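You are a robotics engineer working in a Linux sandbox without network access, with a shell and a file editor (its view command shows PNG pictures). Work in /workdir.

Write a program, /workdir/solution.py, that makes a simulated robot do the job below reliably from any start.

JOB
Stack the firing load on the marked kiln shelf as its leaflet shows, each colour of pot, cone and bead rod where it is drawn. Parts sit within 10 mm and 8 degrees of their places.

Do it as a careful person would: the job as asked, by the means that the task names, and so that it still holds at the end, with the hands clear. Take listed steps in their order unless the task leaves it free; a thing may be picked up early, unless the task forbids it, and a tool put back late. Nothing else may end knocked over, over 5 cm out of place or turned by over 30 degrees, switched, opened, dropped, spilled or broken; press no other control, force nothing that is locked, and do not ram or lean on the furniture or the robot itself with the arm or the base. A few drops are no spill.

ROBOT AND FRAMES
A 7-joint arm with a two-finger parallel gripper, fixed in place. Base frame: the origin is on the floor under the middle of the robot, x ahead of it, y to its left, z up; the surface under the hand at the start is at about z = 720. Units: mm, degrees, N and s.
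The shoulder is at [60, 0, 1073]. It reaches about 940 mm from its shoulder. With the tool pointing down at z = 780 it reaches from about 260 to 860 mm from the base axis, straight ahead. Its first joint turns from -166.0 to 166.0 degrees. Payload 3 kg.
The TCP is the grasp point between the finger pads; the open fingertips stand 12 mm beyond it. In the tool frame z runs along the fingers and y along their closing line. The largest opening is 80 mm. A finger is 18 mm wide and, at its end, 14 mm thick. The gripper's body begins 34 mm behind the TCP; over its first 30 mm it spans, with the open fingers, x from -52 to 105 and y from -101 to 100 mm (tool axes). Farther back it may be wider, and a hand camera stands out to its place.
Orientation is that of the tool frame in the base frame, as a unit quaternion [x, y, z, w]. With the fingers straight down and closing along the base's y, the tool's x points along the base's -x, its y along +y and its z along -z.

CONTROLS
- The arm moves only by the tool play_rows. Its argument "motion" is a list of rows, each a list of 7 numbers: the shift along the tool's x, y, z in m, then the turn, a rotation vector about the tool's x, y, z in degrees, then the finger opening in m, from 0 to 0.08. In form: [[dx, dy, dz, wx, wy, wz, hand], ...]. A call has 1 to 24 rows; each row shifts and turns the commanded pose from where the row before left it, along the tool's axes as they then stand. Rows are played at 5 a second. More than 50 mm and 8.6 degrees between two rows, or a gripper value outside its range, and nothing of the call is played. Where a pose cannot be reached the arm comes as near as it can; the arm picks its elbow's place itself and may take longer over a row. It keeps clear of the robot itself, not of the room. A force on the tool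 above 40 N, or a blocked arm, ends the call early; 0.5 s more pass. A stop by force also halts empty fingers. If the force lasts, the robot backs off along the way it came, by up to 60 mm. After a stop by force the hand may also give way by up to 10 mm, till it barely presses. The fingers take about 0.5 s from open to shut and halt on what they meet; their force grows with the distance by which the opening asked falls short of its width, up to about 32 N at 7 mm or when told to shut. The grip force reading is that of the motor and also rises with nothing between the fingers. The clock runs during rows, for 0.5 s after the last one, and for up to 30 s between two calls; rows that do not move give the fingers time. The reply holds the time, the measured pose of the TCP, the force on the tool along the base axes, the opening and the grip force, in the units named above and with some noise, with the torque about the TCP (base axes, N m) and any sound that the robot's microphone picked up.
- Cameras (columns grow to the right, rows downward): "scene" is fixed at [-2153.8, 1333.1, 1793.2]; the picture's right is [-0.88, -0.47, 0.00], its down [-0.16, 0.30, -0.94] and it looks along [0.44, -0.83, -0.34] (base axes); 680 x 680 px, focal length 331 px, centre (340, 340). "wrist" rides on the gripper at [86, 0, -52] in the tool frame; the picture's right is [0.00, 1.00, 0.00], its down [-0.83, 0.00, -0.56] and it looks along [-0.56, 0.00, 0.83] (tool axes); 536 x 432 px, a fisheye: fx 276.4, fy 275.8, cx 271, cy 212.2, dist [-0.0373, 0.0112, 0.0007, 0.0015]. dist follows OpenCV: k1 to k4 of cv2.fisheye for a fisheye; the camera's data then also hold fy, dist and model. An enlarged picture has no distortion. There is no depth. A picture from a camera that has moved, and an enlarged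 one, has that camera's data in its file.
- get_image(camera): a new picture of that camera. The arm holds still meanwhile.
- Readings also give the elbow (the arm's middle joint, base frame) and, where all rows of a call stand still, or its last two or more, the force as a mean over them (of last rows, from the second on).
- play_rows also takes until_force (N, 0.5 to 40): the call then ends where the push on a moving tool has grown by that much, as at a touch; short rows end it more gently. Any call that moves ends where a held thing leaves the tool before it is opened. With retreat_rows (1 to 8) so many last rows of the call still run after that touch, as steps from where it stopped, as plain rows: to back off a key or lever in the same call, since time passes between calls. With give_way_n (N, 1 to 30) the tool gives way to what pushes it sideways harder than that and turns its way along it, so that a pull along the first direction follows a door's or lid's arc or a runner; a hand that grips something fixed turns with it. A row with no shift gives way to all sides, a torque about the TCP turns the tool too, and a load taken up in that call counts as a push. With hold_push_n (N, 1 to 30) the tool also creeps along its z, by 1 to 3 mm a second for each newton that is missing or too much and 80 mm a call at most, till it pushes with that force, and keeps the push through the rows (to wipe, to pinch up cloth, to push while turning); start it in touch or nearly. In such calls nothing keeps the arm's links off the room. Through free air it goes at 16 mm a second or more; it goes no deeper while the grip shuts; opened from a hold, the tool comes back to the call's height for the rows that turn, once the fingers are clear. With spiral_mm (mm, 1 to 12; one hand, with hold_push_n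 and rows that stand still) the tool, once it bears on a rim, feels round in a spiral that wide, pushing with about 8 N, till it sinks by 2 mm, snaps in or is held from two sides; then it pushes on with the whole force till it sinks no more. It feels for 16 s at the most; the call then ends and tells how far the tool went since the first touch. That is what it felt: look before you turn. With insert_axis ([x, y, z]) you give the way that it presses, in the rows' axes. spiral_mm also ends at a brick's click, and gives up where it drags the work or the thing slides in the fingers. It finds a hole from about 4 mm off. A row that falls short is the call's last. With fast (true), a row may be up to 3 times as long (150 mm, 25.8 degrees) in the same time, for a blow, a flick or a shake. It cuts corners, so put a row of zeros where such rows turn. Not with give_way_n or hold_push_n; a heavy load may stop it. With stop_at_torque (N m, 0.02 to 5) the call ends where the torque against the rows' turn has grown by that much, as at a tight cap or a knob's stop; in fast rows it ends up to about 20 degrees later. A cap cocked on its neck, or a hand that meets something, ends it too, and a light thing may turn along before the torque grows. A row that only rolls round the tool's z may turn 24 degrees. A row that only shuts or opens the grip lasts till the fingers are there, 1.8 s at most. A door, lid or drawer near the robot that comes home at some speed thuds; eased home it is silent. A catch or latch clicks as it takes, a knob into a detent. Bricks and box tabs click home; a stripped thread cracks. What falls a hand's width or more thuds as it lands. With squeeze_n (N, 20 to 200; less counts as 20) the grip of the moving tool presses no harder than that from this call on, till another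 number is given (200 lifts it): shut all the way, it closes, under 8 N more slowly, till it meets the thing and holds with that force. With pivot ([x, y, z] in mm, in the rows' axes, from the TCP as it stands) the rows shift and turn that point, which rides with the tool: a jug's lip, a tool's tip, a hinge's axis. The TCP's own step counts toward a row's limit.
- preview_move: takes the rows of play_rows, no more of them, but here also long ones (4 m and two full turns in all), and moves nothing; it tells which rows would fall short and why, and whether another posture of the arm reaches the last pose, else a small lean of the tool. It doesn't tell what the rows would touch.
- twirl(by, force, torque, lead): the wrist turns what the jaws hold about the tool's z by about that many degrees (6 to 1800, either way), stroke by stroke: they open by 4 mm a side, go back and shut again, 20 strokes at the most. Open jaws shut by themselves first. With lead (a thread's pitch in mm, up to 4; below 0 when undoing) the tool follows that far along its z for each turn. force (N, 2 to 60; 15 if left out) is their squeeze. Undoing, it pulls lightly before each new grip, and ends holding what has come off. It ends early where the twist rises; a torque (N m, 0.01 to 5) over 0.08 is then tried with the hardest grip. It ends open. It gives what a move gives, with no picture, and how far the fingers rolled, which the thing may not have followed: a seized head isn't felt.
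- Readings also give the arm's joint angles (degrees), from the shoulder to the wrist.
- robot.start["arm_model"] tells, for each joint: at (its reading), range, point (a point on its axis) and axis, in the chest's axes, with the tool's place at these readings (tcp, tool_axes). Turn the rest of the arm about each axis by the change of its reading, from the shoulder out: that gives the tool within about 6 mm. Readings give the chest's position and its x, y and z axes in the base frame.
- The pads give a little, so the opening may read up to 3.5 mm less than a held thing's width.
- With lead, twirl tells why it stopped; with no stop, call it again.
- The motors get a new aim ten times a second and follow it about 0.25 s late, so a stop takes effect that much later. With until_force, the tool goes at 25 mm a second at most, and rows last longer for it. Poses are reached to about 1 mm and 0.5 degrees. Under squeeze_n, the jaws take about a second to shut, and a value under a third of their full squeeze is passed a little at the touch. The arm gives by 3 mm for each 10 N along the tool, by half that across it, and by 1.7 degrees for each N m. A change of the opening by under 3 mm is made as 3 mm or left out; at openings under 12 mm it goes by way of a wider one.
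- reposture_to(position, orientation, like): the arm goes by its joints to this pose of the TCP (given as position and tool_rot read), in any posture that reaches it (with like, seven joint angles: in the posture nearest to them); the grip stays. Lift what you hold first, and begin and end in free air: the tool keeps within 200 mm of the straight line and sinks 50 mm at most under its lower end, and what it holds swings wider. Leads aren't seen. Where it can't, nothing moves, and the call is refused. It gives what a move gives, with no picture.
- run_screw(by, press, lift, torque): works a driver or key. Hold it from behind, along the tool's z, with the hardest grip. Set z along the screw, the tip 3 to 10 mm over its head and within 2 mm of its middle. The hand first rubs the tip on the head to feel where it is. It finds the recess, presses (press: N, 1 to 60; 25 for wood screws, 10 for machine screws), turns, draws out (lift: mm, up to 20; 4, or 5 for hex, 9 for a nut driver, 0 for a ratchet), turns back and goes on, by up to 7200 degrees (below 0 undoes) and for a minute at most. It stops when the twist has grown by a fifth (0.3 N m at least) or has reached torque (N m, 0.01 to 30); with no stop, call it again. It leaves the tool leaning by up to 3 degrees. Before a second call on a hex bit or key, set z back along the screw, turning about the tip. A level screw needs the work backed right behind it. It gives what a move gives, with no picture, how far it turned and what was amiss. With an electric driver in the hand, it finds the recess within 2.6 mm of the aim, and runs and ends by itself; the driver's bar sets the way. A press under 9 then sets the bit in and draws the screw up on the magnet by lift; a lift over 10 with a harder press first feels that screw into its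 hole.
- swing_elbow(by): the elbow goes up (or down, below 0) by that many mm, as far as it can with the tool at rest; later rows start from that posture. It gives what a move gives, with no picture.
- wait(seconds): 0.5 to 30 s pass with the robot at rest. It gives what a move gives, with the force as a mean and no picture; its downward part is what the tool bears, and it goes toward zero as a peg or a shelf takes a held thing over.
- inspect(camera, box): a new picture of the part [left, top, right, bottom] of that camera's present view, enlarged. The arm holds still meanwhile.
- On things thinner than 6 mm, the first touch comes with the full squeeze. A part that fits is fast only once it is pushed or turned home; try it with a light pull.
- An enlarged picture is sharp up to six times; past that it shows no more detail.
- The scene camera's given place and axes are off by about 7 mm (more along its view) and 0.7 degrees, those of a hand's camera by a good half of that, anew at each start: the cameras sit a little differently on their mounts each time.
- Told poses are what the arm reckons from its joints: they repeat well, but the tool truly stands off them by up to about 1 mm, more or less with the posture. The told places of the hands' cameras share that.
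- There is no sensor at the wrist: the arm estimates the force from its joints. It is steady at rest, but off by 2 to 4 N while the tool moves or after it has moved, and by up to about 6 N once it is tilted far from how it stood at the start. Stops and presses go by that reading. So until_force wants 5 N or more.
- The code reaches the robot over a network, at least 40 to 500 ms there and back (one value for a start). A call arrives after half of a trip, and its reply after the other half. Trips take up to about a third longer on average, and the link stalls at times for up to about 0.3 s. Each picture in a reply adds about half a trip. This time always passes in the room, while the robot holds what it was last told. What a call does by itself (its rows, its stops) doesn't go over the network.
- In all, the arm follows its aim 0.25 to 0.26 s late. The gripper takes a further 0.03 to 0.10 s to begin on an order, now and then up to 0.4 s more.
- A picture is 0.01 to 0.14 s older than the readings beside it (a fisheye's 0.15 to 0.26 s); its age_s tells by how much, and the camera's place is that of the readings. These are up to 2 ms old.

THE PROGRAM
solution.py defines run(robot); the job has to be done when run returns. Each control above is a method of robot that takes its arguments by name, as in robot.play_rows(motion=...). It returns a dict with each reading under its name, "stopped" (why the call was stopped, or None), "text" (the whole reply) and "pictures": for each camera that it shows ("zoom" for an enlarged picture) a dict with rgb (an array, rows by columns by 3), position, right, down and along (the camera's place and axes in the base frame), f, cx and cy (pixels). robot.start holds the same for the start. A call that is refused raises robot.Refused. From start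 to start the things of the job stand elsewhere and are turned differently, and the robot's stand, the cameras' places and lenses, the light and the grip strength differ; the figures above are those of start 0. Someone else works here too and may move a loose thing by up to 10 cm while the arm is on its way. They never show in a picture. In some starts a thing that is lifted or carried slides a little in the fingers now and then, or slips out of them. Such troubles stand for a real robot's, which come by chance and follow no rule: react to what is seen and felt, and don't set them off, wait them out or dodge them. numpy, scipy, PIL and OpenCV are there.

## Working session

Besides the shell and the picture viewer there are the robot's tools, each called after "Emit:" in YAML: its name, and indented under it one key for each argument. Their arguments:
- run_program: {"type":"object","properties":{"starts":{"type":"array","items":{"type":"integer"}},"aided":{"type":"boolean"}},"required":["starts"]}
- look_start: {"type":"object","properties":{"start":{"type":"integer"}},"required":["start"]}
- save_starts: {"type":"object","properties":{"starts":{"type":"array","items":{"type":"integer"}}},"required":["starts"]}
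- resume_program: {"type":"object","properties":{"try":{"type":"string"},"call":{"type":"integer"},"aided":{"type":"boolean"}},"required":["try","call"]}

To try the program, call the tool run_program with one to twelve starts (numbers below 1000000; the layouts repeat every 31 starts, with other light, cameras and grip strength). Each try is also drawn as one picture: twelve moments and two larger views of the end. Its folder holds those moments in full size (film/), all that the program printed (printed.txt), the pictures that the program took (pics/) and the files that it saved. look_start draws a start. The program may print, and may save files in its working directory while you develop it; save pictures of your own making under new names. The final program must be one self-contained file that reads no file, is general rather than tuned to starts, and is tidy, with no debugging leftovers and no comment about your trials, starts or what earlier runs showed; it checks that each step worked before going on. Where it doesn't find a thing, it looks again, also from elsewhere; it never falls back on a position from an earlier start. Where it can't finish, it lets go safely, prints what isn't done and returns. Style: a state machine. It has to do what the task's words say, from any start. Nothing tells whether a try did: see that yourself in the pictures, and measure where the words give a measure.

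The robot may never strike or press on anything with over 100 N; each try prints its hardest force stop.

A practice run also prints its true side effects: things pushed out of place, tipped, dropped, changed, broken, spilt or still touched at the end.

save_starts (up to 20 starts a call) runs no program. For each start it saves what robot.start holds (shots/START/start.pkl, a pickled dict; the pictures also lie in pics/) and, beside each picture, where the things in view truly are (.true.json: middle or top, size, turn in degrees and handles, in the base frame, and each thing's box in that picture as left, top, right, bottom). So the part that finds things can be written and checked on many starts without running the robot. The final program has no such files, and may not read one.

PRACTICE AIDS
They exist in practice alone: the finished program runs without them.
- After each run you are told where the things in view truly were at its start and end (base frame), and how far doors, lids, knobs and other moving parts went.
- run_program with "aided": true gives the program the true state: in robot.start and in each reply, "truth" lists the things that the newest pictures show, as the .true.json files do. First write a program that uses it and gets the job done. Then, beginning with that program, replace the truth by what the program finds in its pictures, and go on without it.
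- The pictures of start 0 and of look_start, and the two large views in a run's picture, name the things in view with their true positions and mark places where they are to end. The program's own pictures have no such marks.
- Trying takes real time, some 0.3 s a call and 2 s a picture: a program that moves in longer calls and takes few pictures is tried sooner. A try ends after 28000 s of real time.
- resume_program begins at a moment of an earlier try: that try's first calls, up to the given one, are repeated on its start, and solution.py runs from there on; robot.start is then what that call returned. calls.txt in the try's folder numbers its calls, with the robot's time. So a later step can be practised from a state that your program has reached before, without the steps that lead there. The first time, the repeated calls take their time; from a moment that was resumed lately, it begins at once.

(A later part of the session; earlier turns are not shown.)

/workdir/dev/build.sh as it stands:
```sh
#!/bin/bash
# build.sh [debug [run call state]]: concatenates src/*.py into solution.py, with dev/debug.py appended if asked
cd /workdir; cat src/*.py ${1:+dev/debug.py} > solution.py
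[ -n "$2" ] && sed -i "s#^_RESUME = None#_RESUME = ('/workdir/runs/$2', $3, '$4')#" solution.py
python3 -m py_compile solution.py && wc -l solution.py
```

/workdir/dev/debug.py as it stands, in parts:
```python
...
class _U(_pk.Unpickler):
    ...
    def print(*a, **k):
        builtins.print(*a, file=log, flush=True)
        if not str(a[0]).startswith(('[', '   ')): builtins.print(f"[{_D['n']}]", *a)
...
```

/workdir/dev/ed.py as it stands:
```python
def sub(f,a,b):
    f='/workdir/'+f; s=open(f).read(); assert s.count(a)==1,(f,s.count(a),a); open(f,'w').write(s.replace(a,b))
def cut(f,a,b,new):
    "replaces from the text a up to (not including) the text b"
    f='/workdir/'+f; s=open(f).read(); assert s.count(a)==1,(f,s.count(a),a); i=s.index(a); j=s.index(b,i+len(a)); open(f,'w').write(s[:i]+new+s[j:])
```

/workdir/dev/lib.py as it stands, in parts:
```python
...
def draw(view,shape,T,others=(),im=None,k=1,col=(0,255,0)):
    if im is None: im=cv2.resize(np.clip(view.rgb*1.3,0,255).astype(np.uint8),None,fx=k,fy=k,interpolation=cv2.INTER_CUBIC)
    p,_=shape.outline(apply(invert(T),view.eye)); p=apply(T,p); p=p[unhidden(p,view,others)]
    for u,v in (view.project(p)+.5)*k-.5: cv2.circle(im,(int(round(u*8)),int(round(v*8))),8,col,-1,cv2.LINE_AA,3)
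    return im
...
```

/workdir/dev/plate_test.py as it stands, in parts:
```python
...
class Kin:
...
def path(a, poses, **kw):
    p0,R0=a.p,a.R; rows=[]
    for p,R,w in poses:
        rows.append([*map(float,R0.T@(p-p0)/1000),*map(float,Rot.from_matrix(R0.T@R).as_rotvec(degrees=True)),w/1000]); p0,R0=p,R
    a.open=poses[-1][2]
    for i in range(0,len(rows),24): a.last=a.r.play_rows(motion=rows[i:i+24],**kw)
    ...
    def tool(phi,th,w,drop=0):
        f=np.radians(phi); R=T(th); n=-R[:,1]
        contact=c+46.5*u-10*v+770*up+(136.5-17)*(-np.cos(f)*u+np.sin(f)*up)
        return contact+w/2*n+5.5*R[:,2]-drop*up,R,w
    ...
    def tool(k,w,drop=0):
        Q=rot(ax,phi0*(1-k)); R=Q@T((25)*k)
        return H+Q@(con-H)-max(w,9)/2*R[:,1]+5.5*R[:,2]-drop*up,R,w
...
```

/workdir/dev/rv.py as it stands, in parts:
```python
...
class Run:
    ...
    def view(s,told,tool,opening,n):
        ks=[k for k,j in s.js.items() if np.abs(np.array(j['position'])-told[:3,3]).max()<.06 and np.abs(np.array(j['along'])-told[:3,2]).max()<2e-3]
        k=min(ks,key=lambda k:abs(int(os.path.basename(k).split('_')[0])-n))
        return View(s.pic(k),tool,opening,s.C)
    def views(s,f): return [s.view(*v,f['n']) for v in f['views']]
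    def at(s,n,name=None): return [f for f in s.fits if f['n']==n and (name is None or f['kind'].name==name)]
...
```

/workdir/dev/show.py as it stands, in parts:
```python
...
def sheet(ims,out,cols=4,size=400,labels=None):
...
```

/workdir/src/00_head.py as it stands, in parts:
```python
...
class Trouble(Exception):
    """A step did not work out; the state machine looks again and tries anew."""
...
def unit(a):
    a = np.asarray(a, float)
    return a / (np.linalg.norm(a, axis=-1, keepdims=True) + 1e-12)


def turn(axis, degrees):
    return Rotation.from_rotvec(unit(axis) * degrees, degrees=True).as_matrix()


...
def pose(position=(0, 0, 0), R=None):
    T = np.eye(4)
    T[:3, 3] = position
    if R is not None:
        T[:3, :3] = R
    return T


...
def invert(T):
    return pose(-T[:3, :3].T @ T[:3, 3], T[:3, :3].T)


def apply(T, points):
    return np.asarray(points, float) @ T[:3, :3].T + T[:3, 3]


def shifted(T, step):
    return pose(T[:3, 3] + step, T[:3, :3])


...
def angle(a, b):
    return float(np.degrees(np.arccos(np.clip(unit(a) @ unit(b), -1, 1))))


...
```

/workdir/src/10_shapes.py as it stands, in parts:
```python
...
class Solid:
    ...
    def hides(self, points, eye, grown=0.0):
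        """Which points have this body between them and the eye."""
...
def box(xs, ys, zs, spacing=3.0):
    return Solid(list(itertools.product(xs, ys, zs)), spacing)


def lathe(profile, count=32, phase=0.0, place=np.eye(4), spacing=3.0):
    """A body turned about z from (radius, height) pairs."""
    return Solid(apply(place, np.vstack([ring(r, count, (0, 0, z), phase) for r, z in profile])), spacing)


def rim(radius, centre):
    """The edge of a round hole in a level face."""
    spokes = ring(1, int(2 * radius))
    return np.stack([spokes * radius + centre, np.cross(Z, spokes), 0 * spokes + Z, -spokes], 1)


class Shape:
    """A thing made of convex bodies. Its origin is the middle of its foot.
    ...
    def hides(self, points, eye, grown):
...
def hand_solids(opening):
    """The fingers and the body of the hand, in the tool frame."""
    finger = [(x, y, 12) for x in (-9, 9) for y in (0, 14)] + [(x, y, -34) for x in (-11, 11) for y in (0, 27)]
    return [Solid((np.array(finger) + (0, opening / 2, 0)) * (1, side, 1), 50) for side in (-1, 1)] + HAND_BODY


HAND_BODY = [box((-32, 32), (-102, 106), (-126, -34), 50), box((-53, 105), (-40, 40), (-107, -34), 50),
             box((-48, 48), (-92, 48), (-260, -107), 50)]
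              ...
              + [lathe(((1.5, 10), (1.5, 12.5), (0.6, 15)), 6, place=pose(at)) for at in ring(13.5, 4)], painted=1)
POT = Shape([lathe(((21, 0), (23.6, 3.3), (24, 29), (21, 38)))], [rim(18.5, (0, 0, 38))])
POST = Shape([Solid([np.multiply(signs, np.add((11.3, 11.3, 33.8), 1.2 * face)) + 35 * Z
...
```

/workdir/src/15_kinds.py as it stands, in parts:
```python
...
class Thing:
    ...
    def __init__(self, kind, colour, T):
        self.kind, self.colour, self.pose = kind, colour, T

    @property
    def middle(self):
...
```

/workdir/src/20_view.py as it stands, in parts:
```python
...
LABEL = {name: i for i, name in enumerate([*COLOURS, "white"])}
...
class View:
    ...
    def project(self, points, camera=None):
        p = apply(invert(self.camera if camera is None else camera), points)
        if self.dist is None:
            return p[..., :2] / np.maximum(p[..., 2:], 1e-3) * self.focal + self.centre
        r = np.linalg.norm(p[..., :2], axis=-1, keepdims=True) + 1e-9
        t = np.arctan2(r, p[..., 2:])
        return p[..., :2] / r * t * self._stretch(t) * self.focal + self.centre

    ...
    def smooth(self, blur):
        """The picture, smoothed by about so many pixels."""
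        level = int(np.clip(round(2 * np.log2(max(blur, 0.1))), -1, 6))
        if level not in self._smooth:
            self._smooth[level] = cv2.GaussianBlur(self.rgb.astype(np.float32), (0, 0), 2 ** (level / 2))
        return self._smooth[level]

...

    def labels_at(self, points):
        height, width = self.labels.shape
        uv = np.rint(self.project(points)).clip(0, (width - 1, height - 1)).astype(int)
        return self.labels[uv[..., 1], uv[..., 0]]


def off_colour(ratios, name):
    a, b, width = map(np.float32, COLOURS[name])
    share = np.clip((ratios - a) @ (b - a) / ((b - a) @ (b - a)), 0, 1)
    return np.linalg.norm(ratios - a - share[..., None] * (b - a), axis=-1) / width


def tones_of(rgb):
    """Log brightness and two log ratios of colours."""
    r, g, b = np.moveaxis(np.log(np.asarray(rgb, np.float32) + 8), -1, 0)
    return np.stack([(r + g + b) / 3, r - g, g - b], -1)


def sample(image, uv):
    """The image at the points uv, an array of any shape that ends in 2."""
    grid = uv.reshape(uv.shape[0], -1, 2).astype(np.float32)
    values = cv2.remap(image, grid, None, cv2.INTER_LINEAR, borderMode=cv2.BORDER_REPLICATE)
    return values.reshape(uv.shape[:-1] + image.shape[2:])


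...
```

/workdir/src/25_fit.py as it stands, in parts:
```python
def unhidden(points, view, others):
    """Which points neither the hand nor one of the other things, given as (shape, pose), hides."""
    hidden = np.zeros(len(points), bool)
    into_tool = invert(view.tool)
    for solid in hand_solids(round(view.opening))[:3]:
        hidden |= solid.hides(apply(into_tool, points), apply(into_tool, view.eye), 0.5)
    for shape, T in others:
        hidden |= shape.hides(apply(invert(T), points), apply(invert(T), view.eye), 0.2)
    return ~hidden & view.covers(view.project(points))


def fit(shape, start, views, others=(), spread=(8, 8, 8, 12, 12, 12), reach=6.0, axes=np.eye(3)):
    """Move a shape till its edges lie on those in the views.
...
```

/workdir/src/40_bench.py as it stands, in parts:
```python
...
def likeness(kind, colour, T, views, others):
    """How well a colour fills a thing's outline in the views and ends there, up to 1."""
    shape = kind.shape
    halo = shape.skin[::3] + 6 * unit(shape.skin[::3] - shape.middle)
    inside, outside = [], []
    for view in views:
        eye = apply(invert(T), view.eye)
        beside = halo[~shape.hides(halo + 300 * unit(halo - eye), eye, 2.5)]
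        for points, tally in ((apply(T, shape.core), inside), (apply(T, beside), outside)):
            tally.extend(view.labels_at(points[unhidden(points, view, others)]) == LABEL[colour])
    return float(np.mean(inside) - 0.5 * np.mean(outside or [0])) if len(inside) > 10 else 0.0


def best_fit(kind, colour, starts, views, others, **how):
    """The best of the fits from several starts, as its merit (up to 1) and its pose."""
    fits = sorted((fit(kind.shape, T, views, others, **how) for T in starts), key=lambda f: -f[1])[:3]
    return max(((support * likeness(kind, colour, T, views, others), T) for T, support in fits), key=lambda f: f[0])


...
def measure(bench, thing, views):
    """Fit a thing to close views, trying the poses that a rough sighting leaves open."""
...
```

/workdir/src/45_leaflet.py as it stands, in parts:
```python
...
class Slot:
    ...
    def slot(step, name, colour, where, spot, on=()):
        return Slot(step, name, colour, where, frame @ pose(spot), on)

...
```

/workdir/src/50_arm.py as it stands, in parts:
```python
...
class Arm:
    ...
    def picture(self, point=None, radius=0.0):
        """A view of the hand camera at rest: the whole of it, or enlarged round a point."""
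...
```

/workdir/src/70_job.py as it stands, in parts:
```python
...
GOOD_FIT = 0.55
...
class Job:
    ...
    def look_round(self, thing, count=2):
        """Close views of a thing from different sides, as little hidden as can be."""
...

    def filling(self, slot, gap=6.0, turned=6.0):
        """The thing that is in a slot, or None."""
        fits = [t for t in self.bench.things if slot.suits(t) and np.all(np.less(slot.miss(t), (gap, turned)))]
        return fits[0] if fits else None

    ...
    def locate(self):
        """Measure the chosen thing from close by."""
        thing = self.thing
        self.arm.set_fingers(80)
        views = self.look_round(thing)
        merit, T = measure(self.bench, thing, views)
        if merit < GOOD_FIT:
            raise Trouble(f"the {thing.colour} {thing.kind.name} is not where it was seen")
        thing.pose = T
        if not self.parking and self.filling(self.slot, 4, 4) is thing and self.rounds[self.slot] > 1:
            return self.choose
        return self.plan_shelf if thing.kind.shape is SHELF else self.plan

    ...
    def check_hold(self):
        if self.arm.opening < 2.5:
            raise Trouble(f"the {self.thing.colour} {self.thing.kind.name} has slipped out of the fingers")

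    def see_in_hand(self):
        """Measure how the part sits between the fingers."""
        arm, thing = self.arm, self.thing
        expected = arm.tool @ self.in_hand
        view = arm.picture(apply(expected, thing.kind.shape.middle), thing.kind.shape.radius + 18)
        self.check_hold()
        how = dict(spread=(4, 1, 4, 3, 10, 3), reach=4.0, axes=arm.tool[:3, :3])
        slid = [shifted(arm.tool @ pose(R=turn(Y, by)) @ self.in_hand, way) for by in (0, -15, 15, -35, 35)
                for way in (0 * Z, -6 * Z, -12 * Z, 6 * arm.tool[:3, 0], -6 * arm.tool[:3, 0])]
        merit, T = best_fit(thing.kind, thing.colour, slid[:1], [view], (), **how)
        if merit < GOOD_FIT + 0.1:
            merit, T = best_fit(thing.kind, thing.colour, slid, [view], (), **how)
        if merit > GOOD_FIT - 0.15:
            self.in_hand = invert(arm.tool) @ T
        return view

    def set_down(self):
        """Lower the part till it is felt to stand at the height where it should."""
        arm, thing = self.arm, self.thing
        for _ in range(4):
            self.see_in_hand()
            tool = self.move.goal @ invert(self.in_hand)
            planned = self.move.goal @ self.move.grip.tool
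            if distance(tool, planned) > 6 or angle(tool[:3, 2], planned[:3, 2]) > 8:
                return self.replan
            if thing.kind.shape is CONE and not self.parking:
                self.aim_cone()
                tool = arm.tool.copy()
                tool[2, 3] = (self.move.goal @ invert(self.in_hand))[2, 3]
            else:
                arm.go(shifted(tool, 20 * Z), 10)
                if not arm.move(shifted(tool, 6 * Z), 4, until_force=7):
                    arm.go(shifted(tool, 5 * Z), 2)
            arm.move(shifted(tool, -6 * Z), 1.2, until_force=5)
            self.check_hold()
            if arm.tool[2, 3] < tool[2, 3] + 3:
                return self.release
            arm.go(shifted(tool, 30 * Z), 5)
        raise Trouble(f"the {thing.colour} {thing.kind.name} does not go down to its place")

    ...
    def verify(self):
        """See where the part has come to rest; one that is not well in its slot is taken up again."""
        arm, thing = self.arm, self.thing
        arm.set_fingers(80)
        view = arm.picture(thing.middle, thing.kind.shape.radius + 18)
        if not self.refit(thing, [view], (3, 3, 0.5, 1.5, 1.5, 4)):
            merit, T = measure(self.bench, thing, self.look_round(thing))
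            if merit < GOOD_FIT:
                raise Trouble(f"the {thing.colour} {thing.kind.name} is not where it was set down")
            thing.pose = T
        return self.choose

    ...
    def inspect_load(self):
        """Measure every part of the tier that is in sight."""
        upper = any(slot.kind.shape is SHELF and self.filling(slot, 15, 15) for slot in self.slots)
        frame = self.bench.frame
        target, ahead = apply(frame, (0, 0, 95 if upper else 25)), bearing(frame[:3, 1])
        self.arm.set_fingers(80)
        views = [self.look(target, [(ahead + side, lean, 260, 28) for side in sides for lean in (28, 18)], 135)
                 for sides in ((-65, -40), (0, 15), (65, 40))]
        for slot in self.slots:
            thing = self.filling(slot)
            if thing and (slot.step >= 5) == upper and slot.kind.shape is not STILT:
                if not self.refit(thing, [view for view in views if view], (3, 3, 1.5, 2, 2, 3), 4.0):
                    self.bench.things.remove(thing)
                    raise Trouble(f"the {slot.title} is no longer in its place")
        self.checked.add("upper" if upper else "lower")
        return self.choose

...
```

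```bash
cd /workdir/dev; export OMP_NUM_THREADS=1; python3 - <<'E'
from ed import *
sub('src/25_fit.py','''hand_solids(round(view.opening))[:3]:''','''hand_solids(round(view.opening))[:2] + [PALM]:''')
sub('src/10_shapes.py','''HAND_BODY = [''','''PALM = box((-13, 13), (-102, 106), (-126, -34), 50)
HAND_BODY = [''')
sub('src/20_view.py','''    def labels_at(self, points):''','''    def shows(self, points, colour):
        """Which points have a colour, or one that its shaded side may take on."""
        sure = self.labels_at(points) == LABEL[colour]
        if colour in ("grey", "white") or not len(points):
            return sure
        ratios = tones_of(sample(self.smooth(1.5), self.project(points)[None]))[0, :, 1:]
        return sure | (off_colour(ratios - self.calibration.white, colour) < 2.3)

    def labels_at(self, points):''')
cut('src/40_bench.py','''        beside = halo[''','''    return float(np.mean(inside)''','''        core, beside = apply(T, shape.core), apply(T, halo[~shape.hides(halo + 300 * unit(halo - eye), eye, 2.5)])
        inside.extend(view.shows(core[unhidden(core, view, others)], colour))
        outside.extend(view.labels_at(beside[unhidden(beside, view, others)]) == LABEL[colour])
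''')
E
cat > /tmp/t.py <<'E'
import sys; sys.path.insert(0,'/workdir/dev')
from rv import *
r=Run('011')
for n in (70,98,128,158,188,216,246,276,306,337,356):
    f=r.at(n)[-1]; vs=r.views(f); tool=vs[0].tool
    m,T=best_fit(f['kind'],f['colour'],[f['T']],vs,(),spread=(4,1,4,3,10,3),reach=4.0,axes=tool[:3,:3])
    print(n,f['kind'].name,round(f['merit'],2),round(m,2),apply(invert(tool),apply(T,f['kind'].shape.middle)),apply(invert(tool),apply(f['T'],f['kind'].shape.middle)),'tilt',round(angle(T[:3,2],Z),1))
E
python3 /tmp/t.py; cat plate_test.py | sed -n '1,200p' | cut -c1-200
```

```text
70 holder 0.93 0.93 [0.24 0.46 6.73] [0.22 0.45 6.69] tilt 0.2
98 stilt 0.7 0.71 [-0.87 -0.59  6.81] [-0.84 -0.56  6.79] tilt 1.3
128 stilt 0.72 0.72 [-0.34  0.18  6.33] [-0.31  0.18  6.31] tilt 1.0
158 stilt 0.62 0.63 [-1.08 -0.36  6.61] [-1.16 -0.34  6.66] tilt 2.0
188 pot 0.74 0.58 [ 0.51 -0.45  1.81] [-0.41 -0.37  3.94] tilt 0.2
216 pot 0.73 0.66 [ 0.21 -0.25  2.95] [-0.93 -0.24  4.2 ] tilt 1.0
246 pot 0.66 0.58 [ 1.42 -0.01  1.4 ] [ 0.65 -0.01  2.38] tilt 2.5
276 post 0.75 0.75 [ 1.13  0.43 25.14] [ 1.1   0.39 25.16] tilt 1.3
306 post 0.8 0.82 [ 0.43  0.49 24.2 ] [ 0.43  0.44 24.2 ] tilt 1.4
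337 post 0.78 0.79 [ 1.07 -0.26 24.87] [ 1.06 -0.26 24.87] tilt 1.8
356 post 0.52 0.73 [-69.55 -89.42 168.36] [-69.53 -89.42 168.34] tilt 0.7
import numpy as np, cv2, pickle, time
from scipy.spatial.transform import Rotation as Rot

def down(yaw, pitch=0.0):
    """tool down; camera looks toward heading yaw; pitch>0 tips fingers toward the heading"""
    return (Rot.from_euler('z', yaw, degrees=True) * Rot.from_euler('y', -pitch, degrees=True) * Rot.from_quat([0,1,0,0])).as_matrix()

class Arm:
    def __init__(s, robot):
        s.r = robot; s.last = robot.start; s.open = 80.0
    @property
    def p(s): return np.array(s.last['position'], float)
    @property
    def R(s): return Rot.from_quat(s.last['tool_rot']).as_matrix()
    def rows(s, p, R, step=45., turn=8.):
        p0, R0 = s.p, s.R
        rv = Rot.from_matrix(R0.T @ R).as_rotvec(degrees=True)
        n = max(1, int(np.ceil(max(np.linalg.norm(p - p0) / step, np.linalg.norm(rv) / turn))))
        out = []
        for i in range(n):
            Ri = R0 @ Rot.from_rotvec(rv * i / n, degrees=True).as_matrix()
            d = Ri.T @ (p - p0) / n / 1000
            out.append([*map(float, d), *map(float, rv / n), s.open / 1000])
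        return out
    def go(s, p, R, step=45., turn=8., **kw):
        rows = s.rows(np.array(p, float), R, step, turn)
        for i in range(0, len(rows), 24):
            s.last = s.r.play_rows(motion=rows[i:i+24], **kw)
            if s.last['stopped']: break
        return s.last

def project(pic, P):
    P = np.atleast_2d(np.asarray(P, float)) - pic['position']
    x, y, z = P @ pic['right'], P @ pic['down'], P @ pic['along']
    if 'dist' in pic:
        r = np.hypot(x, y) + 1e-9; t = np.arctan2(r, z); k = pic['dist']
        td = t * (1 + k[0]*t**2 + k[1]*t**4 + k[2]*t**6 + k[3]*t**8)
        return np.stack([pic['cx'] + pic['f']*td*x/r, pic['cy'] + pic['fy']*td*y/r], -1)
    return np.stack([pic['cx'] + pic['f']*x/z, pic['cy'] + pic['f']*y/z], -1)

def rays(pic, uv):
    uv = np.atleast_2d(np.asarray(uv, float))
    x = (uv[:,0]-pic['cx'])/pic['f']; y = (uv[:,1]-pic['cy'])/pic.get('fy', pic['f'])
    if 'dist' in pic:
        td = np.hypot(x, y) + 1e-9; t = td.copy(); k = pic['dist']
        for _ in range(8): t = td / (1 + k[0]*t**2 + k[1]*t**4 + k[2]*t**6 + k[3]*t**8)
        d = np.stack([np.sin(t)*x/td, np.sin(t)*y/td, np.cos(t)], -1)
    else:
        d = np.stack([x, y, np.ones_like(x)], -1); d /= np.linalg.norm(d, axis=1, keepdims=True)
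    return d @ np.array([pic['right'], pic['down'], pic['along']])

def on_z(pic, uv, z):
    d = rays(pic, uv); return pic['position'] + d * ((z - pic['position'][2]) / d[:,2])[:,None]

def rot(axis, deg):
    axis = np.asarray(axis, float)
    return Rot.from_rotvec(axis / np.linalg.norm(axis) * deg, degrees=True).as_matrix()

class Kin:
    HOME = np.array([0, -10, 0, 135, 0, 55, -45.])
    def __init__(s, start):
        m = start['arm_model']; base = np.array(start['chest position']); ax = np.array(start['chest axes']).T
        s.at = np.array(m['at']); s.lo, s.hi = np.array(m['range']).T
        s.pt = np.array(m['point']) @ ax.T + base; s.ax = np.array(m['axis']) @ ax.T
        s.ax /= np.linalg.norm(s.ax, axis=1, keepdims=True)
        s.tcp = ax @ np.array(m['tcp']) + base; s.R = Rot.from_matrix(ax @ np.array(m['tool_axes']).T).as_matrix()
    def fk(s, q):
        turns = Rot.from_rotvec(s.ax * np.radians(q - s.at)[:, None]).as_matrix()
        R, t = np.eye(3), np.zeros(3); pts, axs = np.zeros((7, 3)), np.zeros((7, 3))
        for i in range(7):
            pts[i] = R @ s.pt[i] + t; axs[i] = R @ s.ax[i]
            R = R @ turns[i]; t = pts[i] - R @ s.pt[i]
        return R @ s.tcp + t, R @ s.R, pts, axs
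    def ik(s, p, R, seed, margin=6, pull=0.15):
        q = np.array(seed, float); lo, hi = s.lo + margin, s.hi - margin
        mid, half = (lo + hi) / 2, (hi - lo) / 2
        for it in range(80):
            p1, R1, pts, axs = s.fk(q)
            e = np.r_[(p - p1) / 300, Rot.from_matrix(R @ R1.T).as_rotvec()]
            n = np.linalg.norm(e)
            if it > 25 and n < 1e-3: return q
            J = np.vstack([np.cross(axs, p1 - pts).T / 300, axs.T])
            Ji = J.T @ np.linalg.inv(J @ J.T + (1e-4 + 0.02 * min(n, 1)) * np.eye(6))
            x = (q - mid) / half
            g = -x**7 * 1.5; g[2] -= np.radians(q[2]) * 0.5
            dq = Ji @ e + (np.eye(7) - Ji @ J) @ g * (pull * 2 if it < 25 else 0)
            dq *= min(1, 0.5 / (np.abs(dq).max() + 1e-9))
            q = np.clip(q + np.degrees(dq), lo, hi)
        return None

def quat(R): return [float(x) for x in Rot.from_matrix(R).as_quat()]
def zoom_at(robot, cam, pic, P, half):
    u,v = project(pic, P)[0]
    return robot.inspect(camera=cam, box=[int(u-half),int(v-half),int(u+half),int(v+half)])
def brief(tag, a, p=None, R=None):
    r=a.last
    e='' if p is None else ' err %s %.2f'%(np.round(a.p-p,1), np.degrees(Rot.from_matrix(a.R.T@R).magnitude()))
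    print(tag, 't',r['clock'],'p',r['position'],e,'F',r.get('mean force',r['ft_force']),'T',r['torque'],'o',r['opening'],r['grip_force'],'q',np.round(r['joint angles']),r['stopped'])
def jump(a,K,p,R,j7=None):
    p=np.array(p,float); az=np.degrees(np.arctan2(p[1],p[0]-60)); best=None
    for s7 in ((-150,-45,60) if j7 is None else (j7,)):
        q=K.ik(p,R,[az,10,0,120,0,50,s7])
        if q is not None and (best is None or abs(q[2])<abs(best[2])): best=q
    a.last=a.r.reposture_to(position=[float(x) for x in p],orientation=quat(R),like=[float(x) for x in best])
    brief('jump',a,p,R)
def path(a, poses, **kw):
    p0,R0=a.p,a.R; rows=[]
    for p,R,w in poses:
        rows.append([*map(float,R0.T@(p-p0)/1000),*map(float,Rot.from_matrix(R0.T@R).as_rotvec(degrees=True)),w/1000]); p0,R0=p,R
    a.open=poses[-1][2]
    for i in range(0,len(rows),24): a.last=a.r.play_rows(motion=rows[i:i+24],**kw)
def grip(a,w,n=3,**kw):
    a.open=w; a.last=a.r.play_rows(motion=[[0,0,0,0,0,0,w/1000]]*n,**kw)

def run(robot):
    a = Arm(robot); a.open=80
    K=Kin(robot.start if "arm_model" in robot.start else AM)
    sc=robot.get_image(camera='scene')['pictures']['scene']
    u=np.array([1,-1,0])/2**.5; up=np.array([0,0,1.]); v=np.cross(up,u)
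    m=np.array([477,350,0.]); c=np.array([307.3,541,0.])
    def tr(tag,base):
        r=robot.get_image(camera='wrist')
        for t in r['truth']:
            if 'plain' in t['name']:
                d=np.array(t['centre'])-base; print(tag,'u',round(d@u,1),'v',round(d@v,1),'z',d[2],t['yaw'],t['tilt'], 'inhand',np.round(a.R.T@(np.array(t['centre'])-a.p),1)); return np.array(t['centr
    def T(th):
        z=u*np.cos(np.radians(th))-up*np.sin(np.radians(th)); x=-v
        return np.stack([x,np.cross(z,x),z],1)
    def tool(phi,th,w,drop=0):
        f=np.radians(phi); R=T(th); n=-R[:,1]
        contact=c+46.5*u-10*v+770*up+(136.5-17)*(-np.cos(f)*u+np.sin(f)*up)
        return contact+w/2*n+5.5*R[:,2]-drop*up,R,w
    p,R,_=tool(0,30,80,4)
    jump(a,K,p-45*u+[0,0,150],R)
    a.go(p-45*u,R,step=20); brief('pre',a,p-45*u,R)
    a.go(p,R,step=10); brief('in',a,p,R); tr('in',c)
    path(a,[tool(f,30-f,80) for f in np.arange(0,10.1,1)]); brief('lifted',a); tr('lifted',c)
    path(a,[tool(f,20,80-(f-10)*6.8) for f in np.arange(10.5,20.1,.5)]); brief('closed',a); tr('closed',c)
    grip(a,0); brief('shut',a); tr('shut',c)
    a.go(a.p+[0,0,110],T(20),step=10); grip(a,0,5); brief('up',a)
    cc=tr('up',c); off=a.R.T@(cc-a.p)
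    H=m+80.5*u-55.5*v+809*up; ax=(-u+2*v)/5**.5
    con=m+809*up-(off[2]+5.5)*u+off[0]*v
    phi0=17
    def tool(k,w,drop=0):
        Q=rot(ax,phi0*(1-k)); R=Q@T((25)*k)
        return H+Q@(con-H)-max(w,9)/2*R[:,1]+5.5*R[:,2]-drop*up,R,w
    p,R,_=tool(0,0)
    a.go(p+[0,0,90],R,step=15,turn=2); brief('over',a)
    a.go(p+[0,0,6],R,step=10); a.go(p+[0,0,6],R); brief('near',a,p,R)
    a.go(p,R,step=1.5); brief('on',a,p,R); tr('on',m)
    path(a,[tool(k,12+60*k) for k in np.linspace(0,1,18)]); brief('down',a); tr('down',m)
    zoom_at(robot,'scene',sc,m+[0,0,800],30)
    path(a,[tool(1,72,4)]); a.go(a.p-45*u,a.R,step=10); brief('out',a); tr('out',m)
    zoom_at(robot,'scene',sc,m+[0,0,800],30)
    if a.last['stopped']: return
    a.go(a.p+[0,0,150],a.R)
    a.go(m+[0,0,1000]-100*v,down(45))
    r=robot.get_image(camera='wrist'); print([(t['centre'],t['yaw'],t['tilt']) for t in r['truth'] if 'shelf' in t['name'] or 'post' in t['name']])

AM={'arm_model': {'at': [69.22, 4.22, 0.69, 130.06, -0.09, 45.72, 69.95], 'range': [[-164.0, 164.0], [-99.0, 99.0], [-164.0, 164.0], [6.0, 174.0], [-164.0, 164.0], [-33.0, 179.0], [-209.0, 119.0]], 'p
```

```bash
cd /workdir/dev; export OMP_NUM_THREADS=1; cat > /tmp/t.py <<'E'
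import sys; sys.path.insert(0,'/workdir/dev')
from rv import *
from scipy.optimize import minimize
r=Run('011')
fs=[r.at(n)[-1] for n in (174,177,188,198,204,207,216,226,232,235,246,256)]; VS=[r.views(f) for f in fs]
def make(p): return Shape([lathe(((p[0],0),(p[1],p[2]),(p[3],p[4]),(p[5],38)),48)],[rim(p[6],(0,0,38))])
def score(p,show=False):
    S=make(p); o=[fit(S,f['T'],vs,spread=(3,3,3,3,3,3),reach=2.5) for f,vs in zip(fs,VS)]
    if show: print(np.array([x[1] for x in o]),np.array([angle(x[0][:3,2],Z) for x in o]))
    return np.mean([x[1] for x in o])
p=np.array([21,23.6,3.3,24,29,21,18.5]); best=score(p,1); print(best)
for step in (0.8,0.4):
  for i in range(7):
    for s in (1,-1):
        while True:
            q=p.copy(); q[i]+=s*step*(2.5 if i in (2,4) else 1); c=score(q)
            if c>best+0.002: p,best=q,c
            else: break
  print(p,best)
score(p,1)
S=make(p); sheet([draw(VS[k][0],S,fit(S,fs[k]['T'],VS[k],spread=(3,3,3,3,3,3),reach=2.5)[0]) for k in (6,8)],'v.png',2,600)
E
time python3 /tmp/t.py
```

```text
[0.66 0.64 0.68 0.64 0.74 0.66 0.63 0.64 0.74 0.67 0.65 0.6 ] [28.74 26.92  2.51  0.94  0.24  0.72  2.87  1.11  0.24  0.99  1.24  1.04]
0.6630861149582634
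[21.8 23.6  3.3 24.  29.  22.6 18.5] 0.7954333972546603
[21.4 23.6  4.3 24.  30.  22.6 18.5] 0.8120101487208774
[0.84 0.84 0.73 0.85 0.85 0.88 0.61 0.89 0.84 0.87 0.7  0.86] [28.34 28.13  2.65  0.13  0.13  0.22  4.12  0.21  0.15  0.19  0.33  0.24]
real	0m9.453s
user	0m9.318s
sys	0m0.088s
```

View /workdir/dev/v.png

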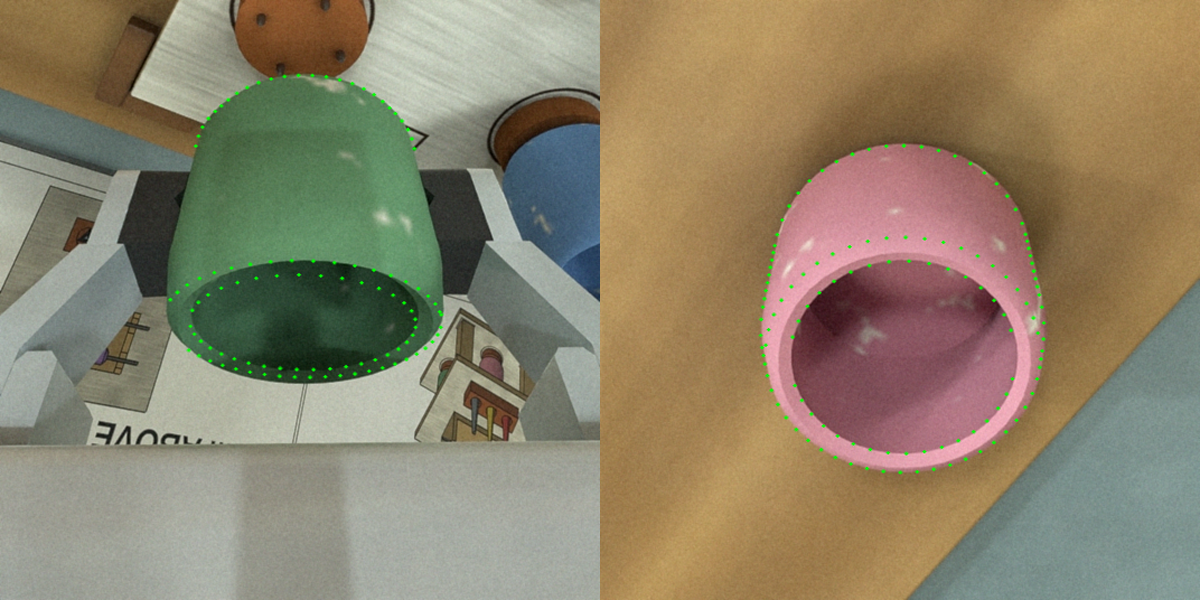

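```bash
cd /workdir/dev; export OMP_NUM_THREADS=1; sed -i 's/(p\[3\],p\[4\]),(p\[5\],38))/(p[3],p[4]),(p[7],p[8]),(p[5],38))/; s/^p=np.array(\[21,23.6,3.3,24,29,21,18.5\])/p=np.array([21.4,23.6,4.3,24,29,20.6,18.5,23,35.5])/; s/for i in range(7)/for i in range(9)/; s/for step in (0.8,0.4)/for step in (0.6,0.3,0.3)/' /tmp/t.py; python3 /tmp/t.py
```

```text
[0.68 0.74 0.69 0.68 0.68 0.64 0.68 0.73 0.69 0.69 0.72 0.64] [28.65 29.05  2.42  0.74  0.21  0.33  2.72  0.22  0.12  0.39  0.76  2.11]
0.6893500780823448
[22.6 23.6  2.8 24.  29.  20.  18.5 23.  35.5] 0.7568491892633595
[22.  23.6  2.8 24.  29.  20.3 18.5 23.  35.8] 0.7945432848571583
[22.  23.6  2.8 24.  29.  20.3 18.5 23.  35.8] 0.7945432848571583
[0.8  0.8  0.75 0.79 0.84 0.8  0.72 0.81 0.87 0.8  0.77 0.78] [27.93 26.28  2.28  1.99  0.49  1.34  0.43  1.58  0.47  1.41  1.73  1.27]
```

View /workdir/dev/v.png

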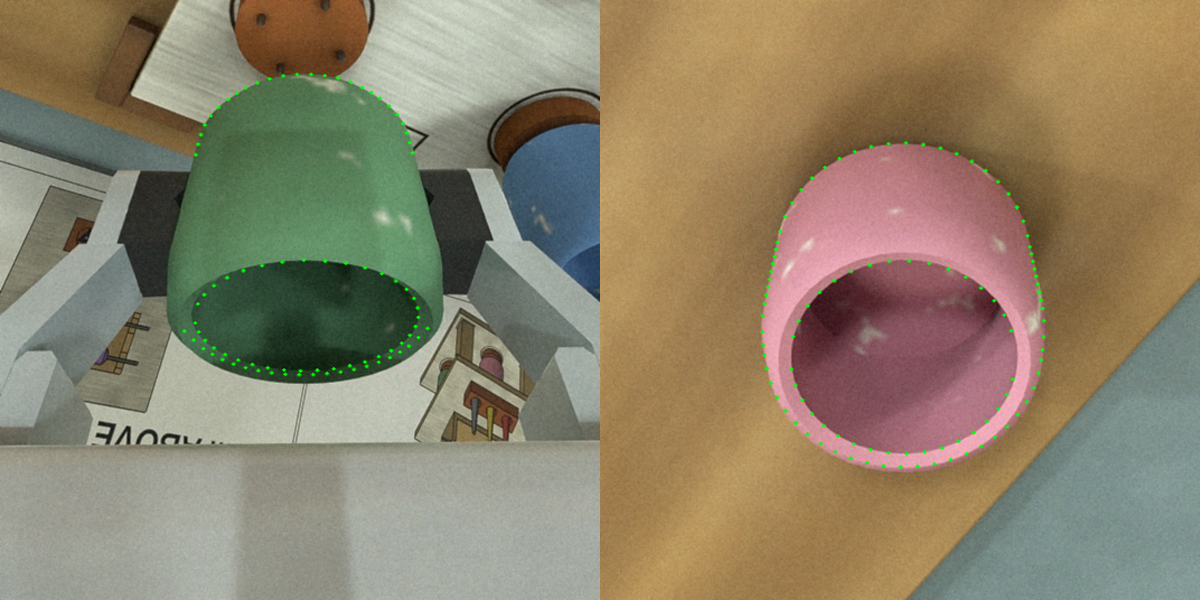

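```bash
cd /workdir/dev; python3 - <<'E'
from ed import *
J='src/70_job.py'
sub('src/10_shapes.py','((21, 0), (23.6, 3.3), (24, 29), (21, 38))','((21.4, 0), (23.6, 4.3), (24, 30), (22.6, 38))')
cut(J,'''    def see_in_hand(self):''','''    def set_down(self):''','''    def see_in_hand(self):
        """See whether the part has slid between the fingers, and if so, how it sits now."""
        arm, thing = self.arm, self.thing
        expected = arm.tool @ self.in_hand
        view = arm.picture(apply(expected, thing.kind.shape.middle), thing.kind.shape.radius + 18)
        self.check_hold()
        how = dict(spread=(3, 1, 3, 2, 4, 2), reach=3.0, axes=arm.tool[:3, :3])
        merit, T = best_fit(thing.kind, thing.colour, [expected], [view], (), **how)
        if merit < GOOD_FIT + 0.05:
            slid = [shifted(arm.tool @ pose(R=turn(Y, by)) @ self.in_hand, way) for by in (0, -12, 12, -25, 25, -40, 40)
                    for way in (0 * Z, -5 * Z, -11 * Z, 6 * arm.tool[:3, 0], -6 * arm.tool[:3, 0])]
            how.update(spread=(4, 1, 4, 3, 10, 3), reach=4.0)
            merit, T = max((merit + 0.08, T), best_fit(thing.kind, thing.colour, slid, [view], (), **how),
                           key=lambda found: found[0])
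        moved = np.linalg.norm(apply(T, thing.kind.shape.corners) - apply(expected, thing.kind.shape.corners), axis=1)
        if merit > GOOD_FIT - 0.1 and moved.max() > 3.5:
            self.in_hand = invert(arm.tool) @ T

''')
sub(J,'''(3, 3, 0.5, 1.5, 1.5, 4)):''','''(3, 3, 0.5, 0.4, 0.4, 4)):''')
sub(J,'''[view for view in views if view], (3, 3, 1.5, 2, 2, 3), 4.0):
                    self.bench.things.remove(thing)
                    raise Trouble(f"the {slot.title} is no longer in its place")
''','''[view for view in views if view], (3, 3, 1.5, 2, 2, 3), 4.0):
                    self.remeasure(thing)
''')
cut(J,'''        views = self.look_round(thing)
        merit, T = measure''','''        if not self.parking and self.filling''','''        self.remeasure(thing)
''')
sub(J,'''            merit, T = measure(self.bench, thing, self.look_round(thing))
            if merit < GOOD_FIT:
                raise Trouble(f"the {thing.colour} {thing.kind.name} is not where it was set down")
            thing.pose = T
''','''            self.remeasure(thing)
''')
sub(J,'''    def filling(self''','''    def remeasure(self, thing):
        """Measure a thing from close by; one that is not there is forgotten."""
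        merit, T = measure(self.bench, thing, self.look_round(thing))
        if merit < GOOD_FIT:
            self.bench.things.remove(thing)
            raise Trouble(f"the {thing.title} is not where it was last seen")
        thing.pose = T

    def filling(self''')
sub('src/15_kinds.py','''        self.kind, self.colour, self.pose = kind, colour, T
''','''        self.kind, self.colour, self.pose = kind, colour, T
        self.title = f"{colour} {kind.name}"
''')
s=open('../'+J).read()
s=s.replace('{thing.colour} {thing.kind.name}','{thing.title}').replace('{self.thing.colour} {self.thing.kind.name}','{self.thing.title}')
open('../'+J,'w').write(s)
E
cd ..; dev/build.sh debug
```

```text
1891 solution.py
```

Emit:
run_program:
  starts: [1]
  aided: true

```text
start 1: the program ran to its end; ended at 947 s after 674 calls; force stops 0; side effects: none; picture: runs/012_start1/film.png
truly, at the start (base frame, mm): kiln stilt middle [565.0, 219.0, 737.0], turned -32.0 degrees; little pink pot middle [704.0, 223.0, 749.0], turned -45.0 degrees; little green pot middle [643.0, 283.0, 749.0], turned -45.0 degrees; tall kiln post middle [62.0, 498.0, 765.0], turned -158.0 degrees; tall kiln post middle [148.0, 523.0, 765.0], turned -49.0 degrees; tall kiln post middle [213.0, 439.0, 765.0], turned -86.0 degrees; plain kiln shelf middle [307.0, 541.0, 774.0], turned -45.0 degrees; cone holder middle [334.0, 257.0, 738.0], turned -93.0 degrees; red witness cone middle [267.0, 387.0, 759.0], turned -45.0 degrees; yellow witness cone middle [270.0, 334.0, 759.0], turned -45.0 degrees; grey witness cone middle [225.0, 345.0, 759.0], turned -45.0 degrees; bead rack middle [455.0, 154.0, 751.0], turned -76.0 degrees; orange bead rod middle [622.0, 50.0, 750.0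], turned -45.0 degrees; purple bead rod middle [587.0, 14.0, 750.0], turned -45.0 degrees; kiln board middle [445.0, 318.0, 745.0], turned -45.0 degrees; marked kiln shelf middle [477.0, 350.0, 734.0], turned -45.0 degrees
truly, at the end (base frame, mm): little blue pot middle [461.0, 411.0, 773.0], turned -104.0 degrees; tall kiln post middle [477.0, 254.0, 774.0], turned -135.0 degrees; plain kiln shelf middle [482.0, 349.0, 813.0], turned -44.0 degrees; cone holder middle [442.0, 316.0, 826.0], turned -45.0 degrees; red witness cone middle [419.0, 342.0, 851.0], turned -165.0 degrees; yellow witness cone middle [440.0, 314.0, 851.0], turned -44.0 degrees; grey witness cone middle [462.0, 291.0, 851.0], turned -44.0 degrees; bead rack middle [503.0, 375.0, 839.0], turned -45.0 degrees; orange bead rod middle [492.0, 364.0, 854.0], turned -45.0 degrees; purple bead rod middle [514.0, 387.0, 854.0], turned -45.0 degrees; marked kiln shelf middle [477.0, 350.0, 734.0], turned -45.0 degrees; kiln board middle [445.0, 318.0, 745.0], turned -45.0 degrees; firing load leaflet middle [626.0, 549.0, 853.0], turned -43.0 degrees
[674] The load is stacked as the leaflet shows.
[674] calls 674 pics 134 real 1225 clock 946.5
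```

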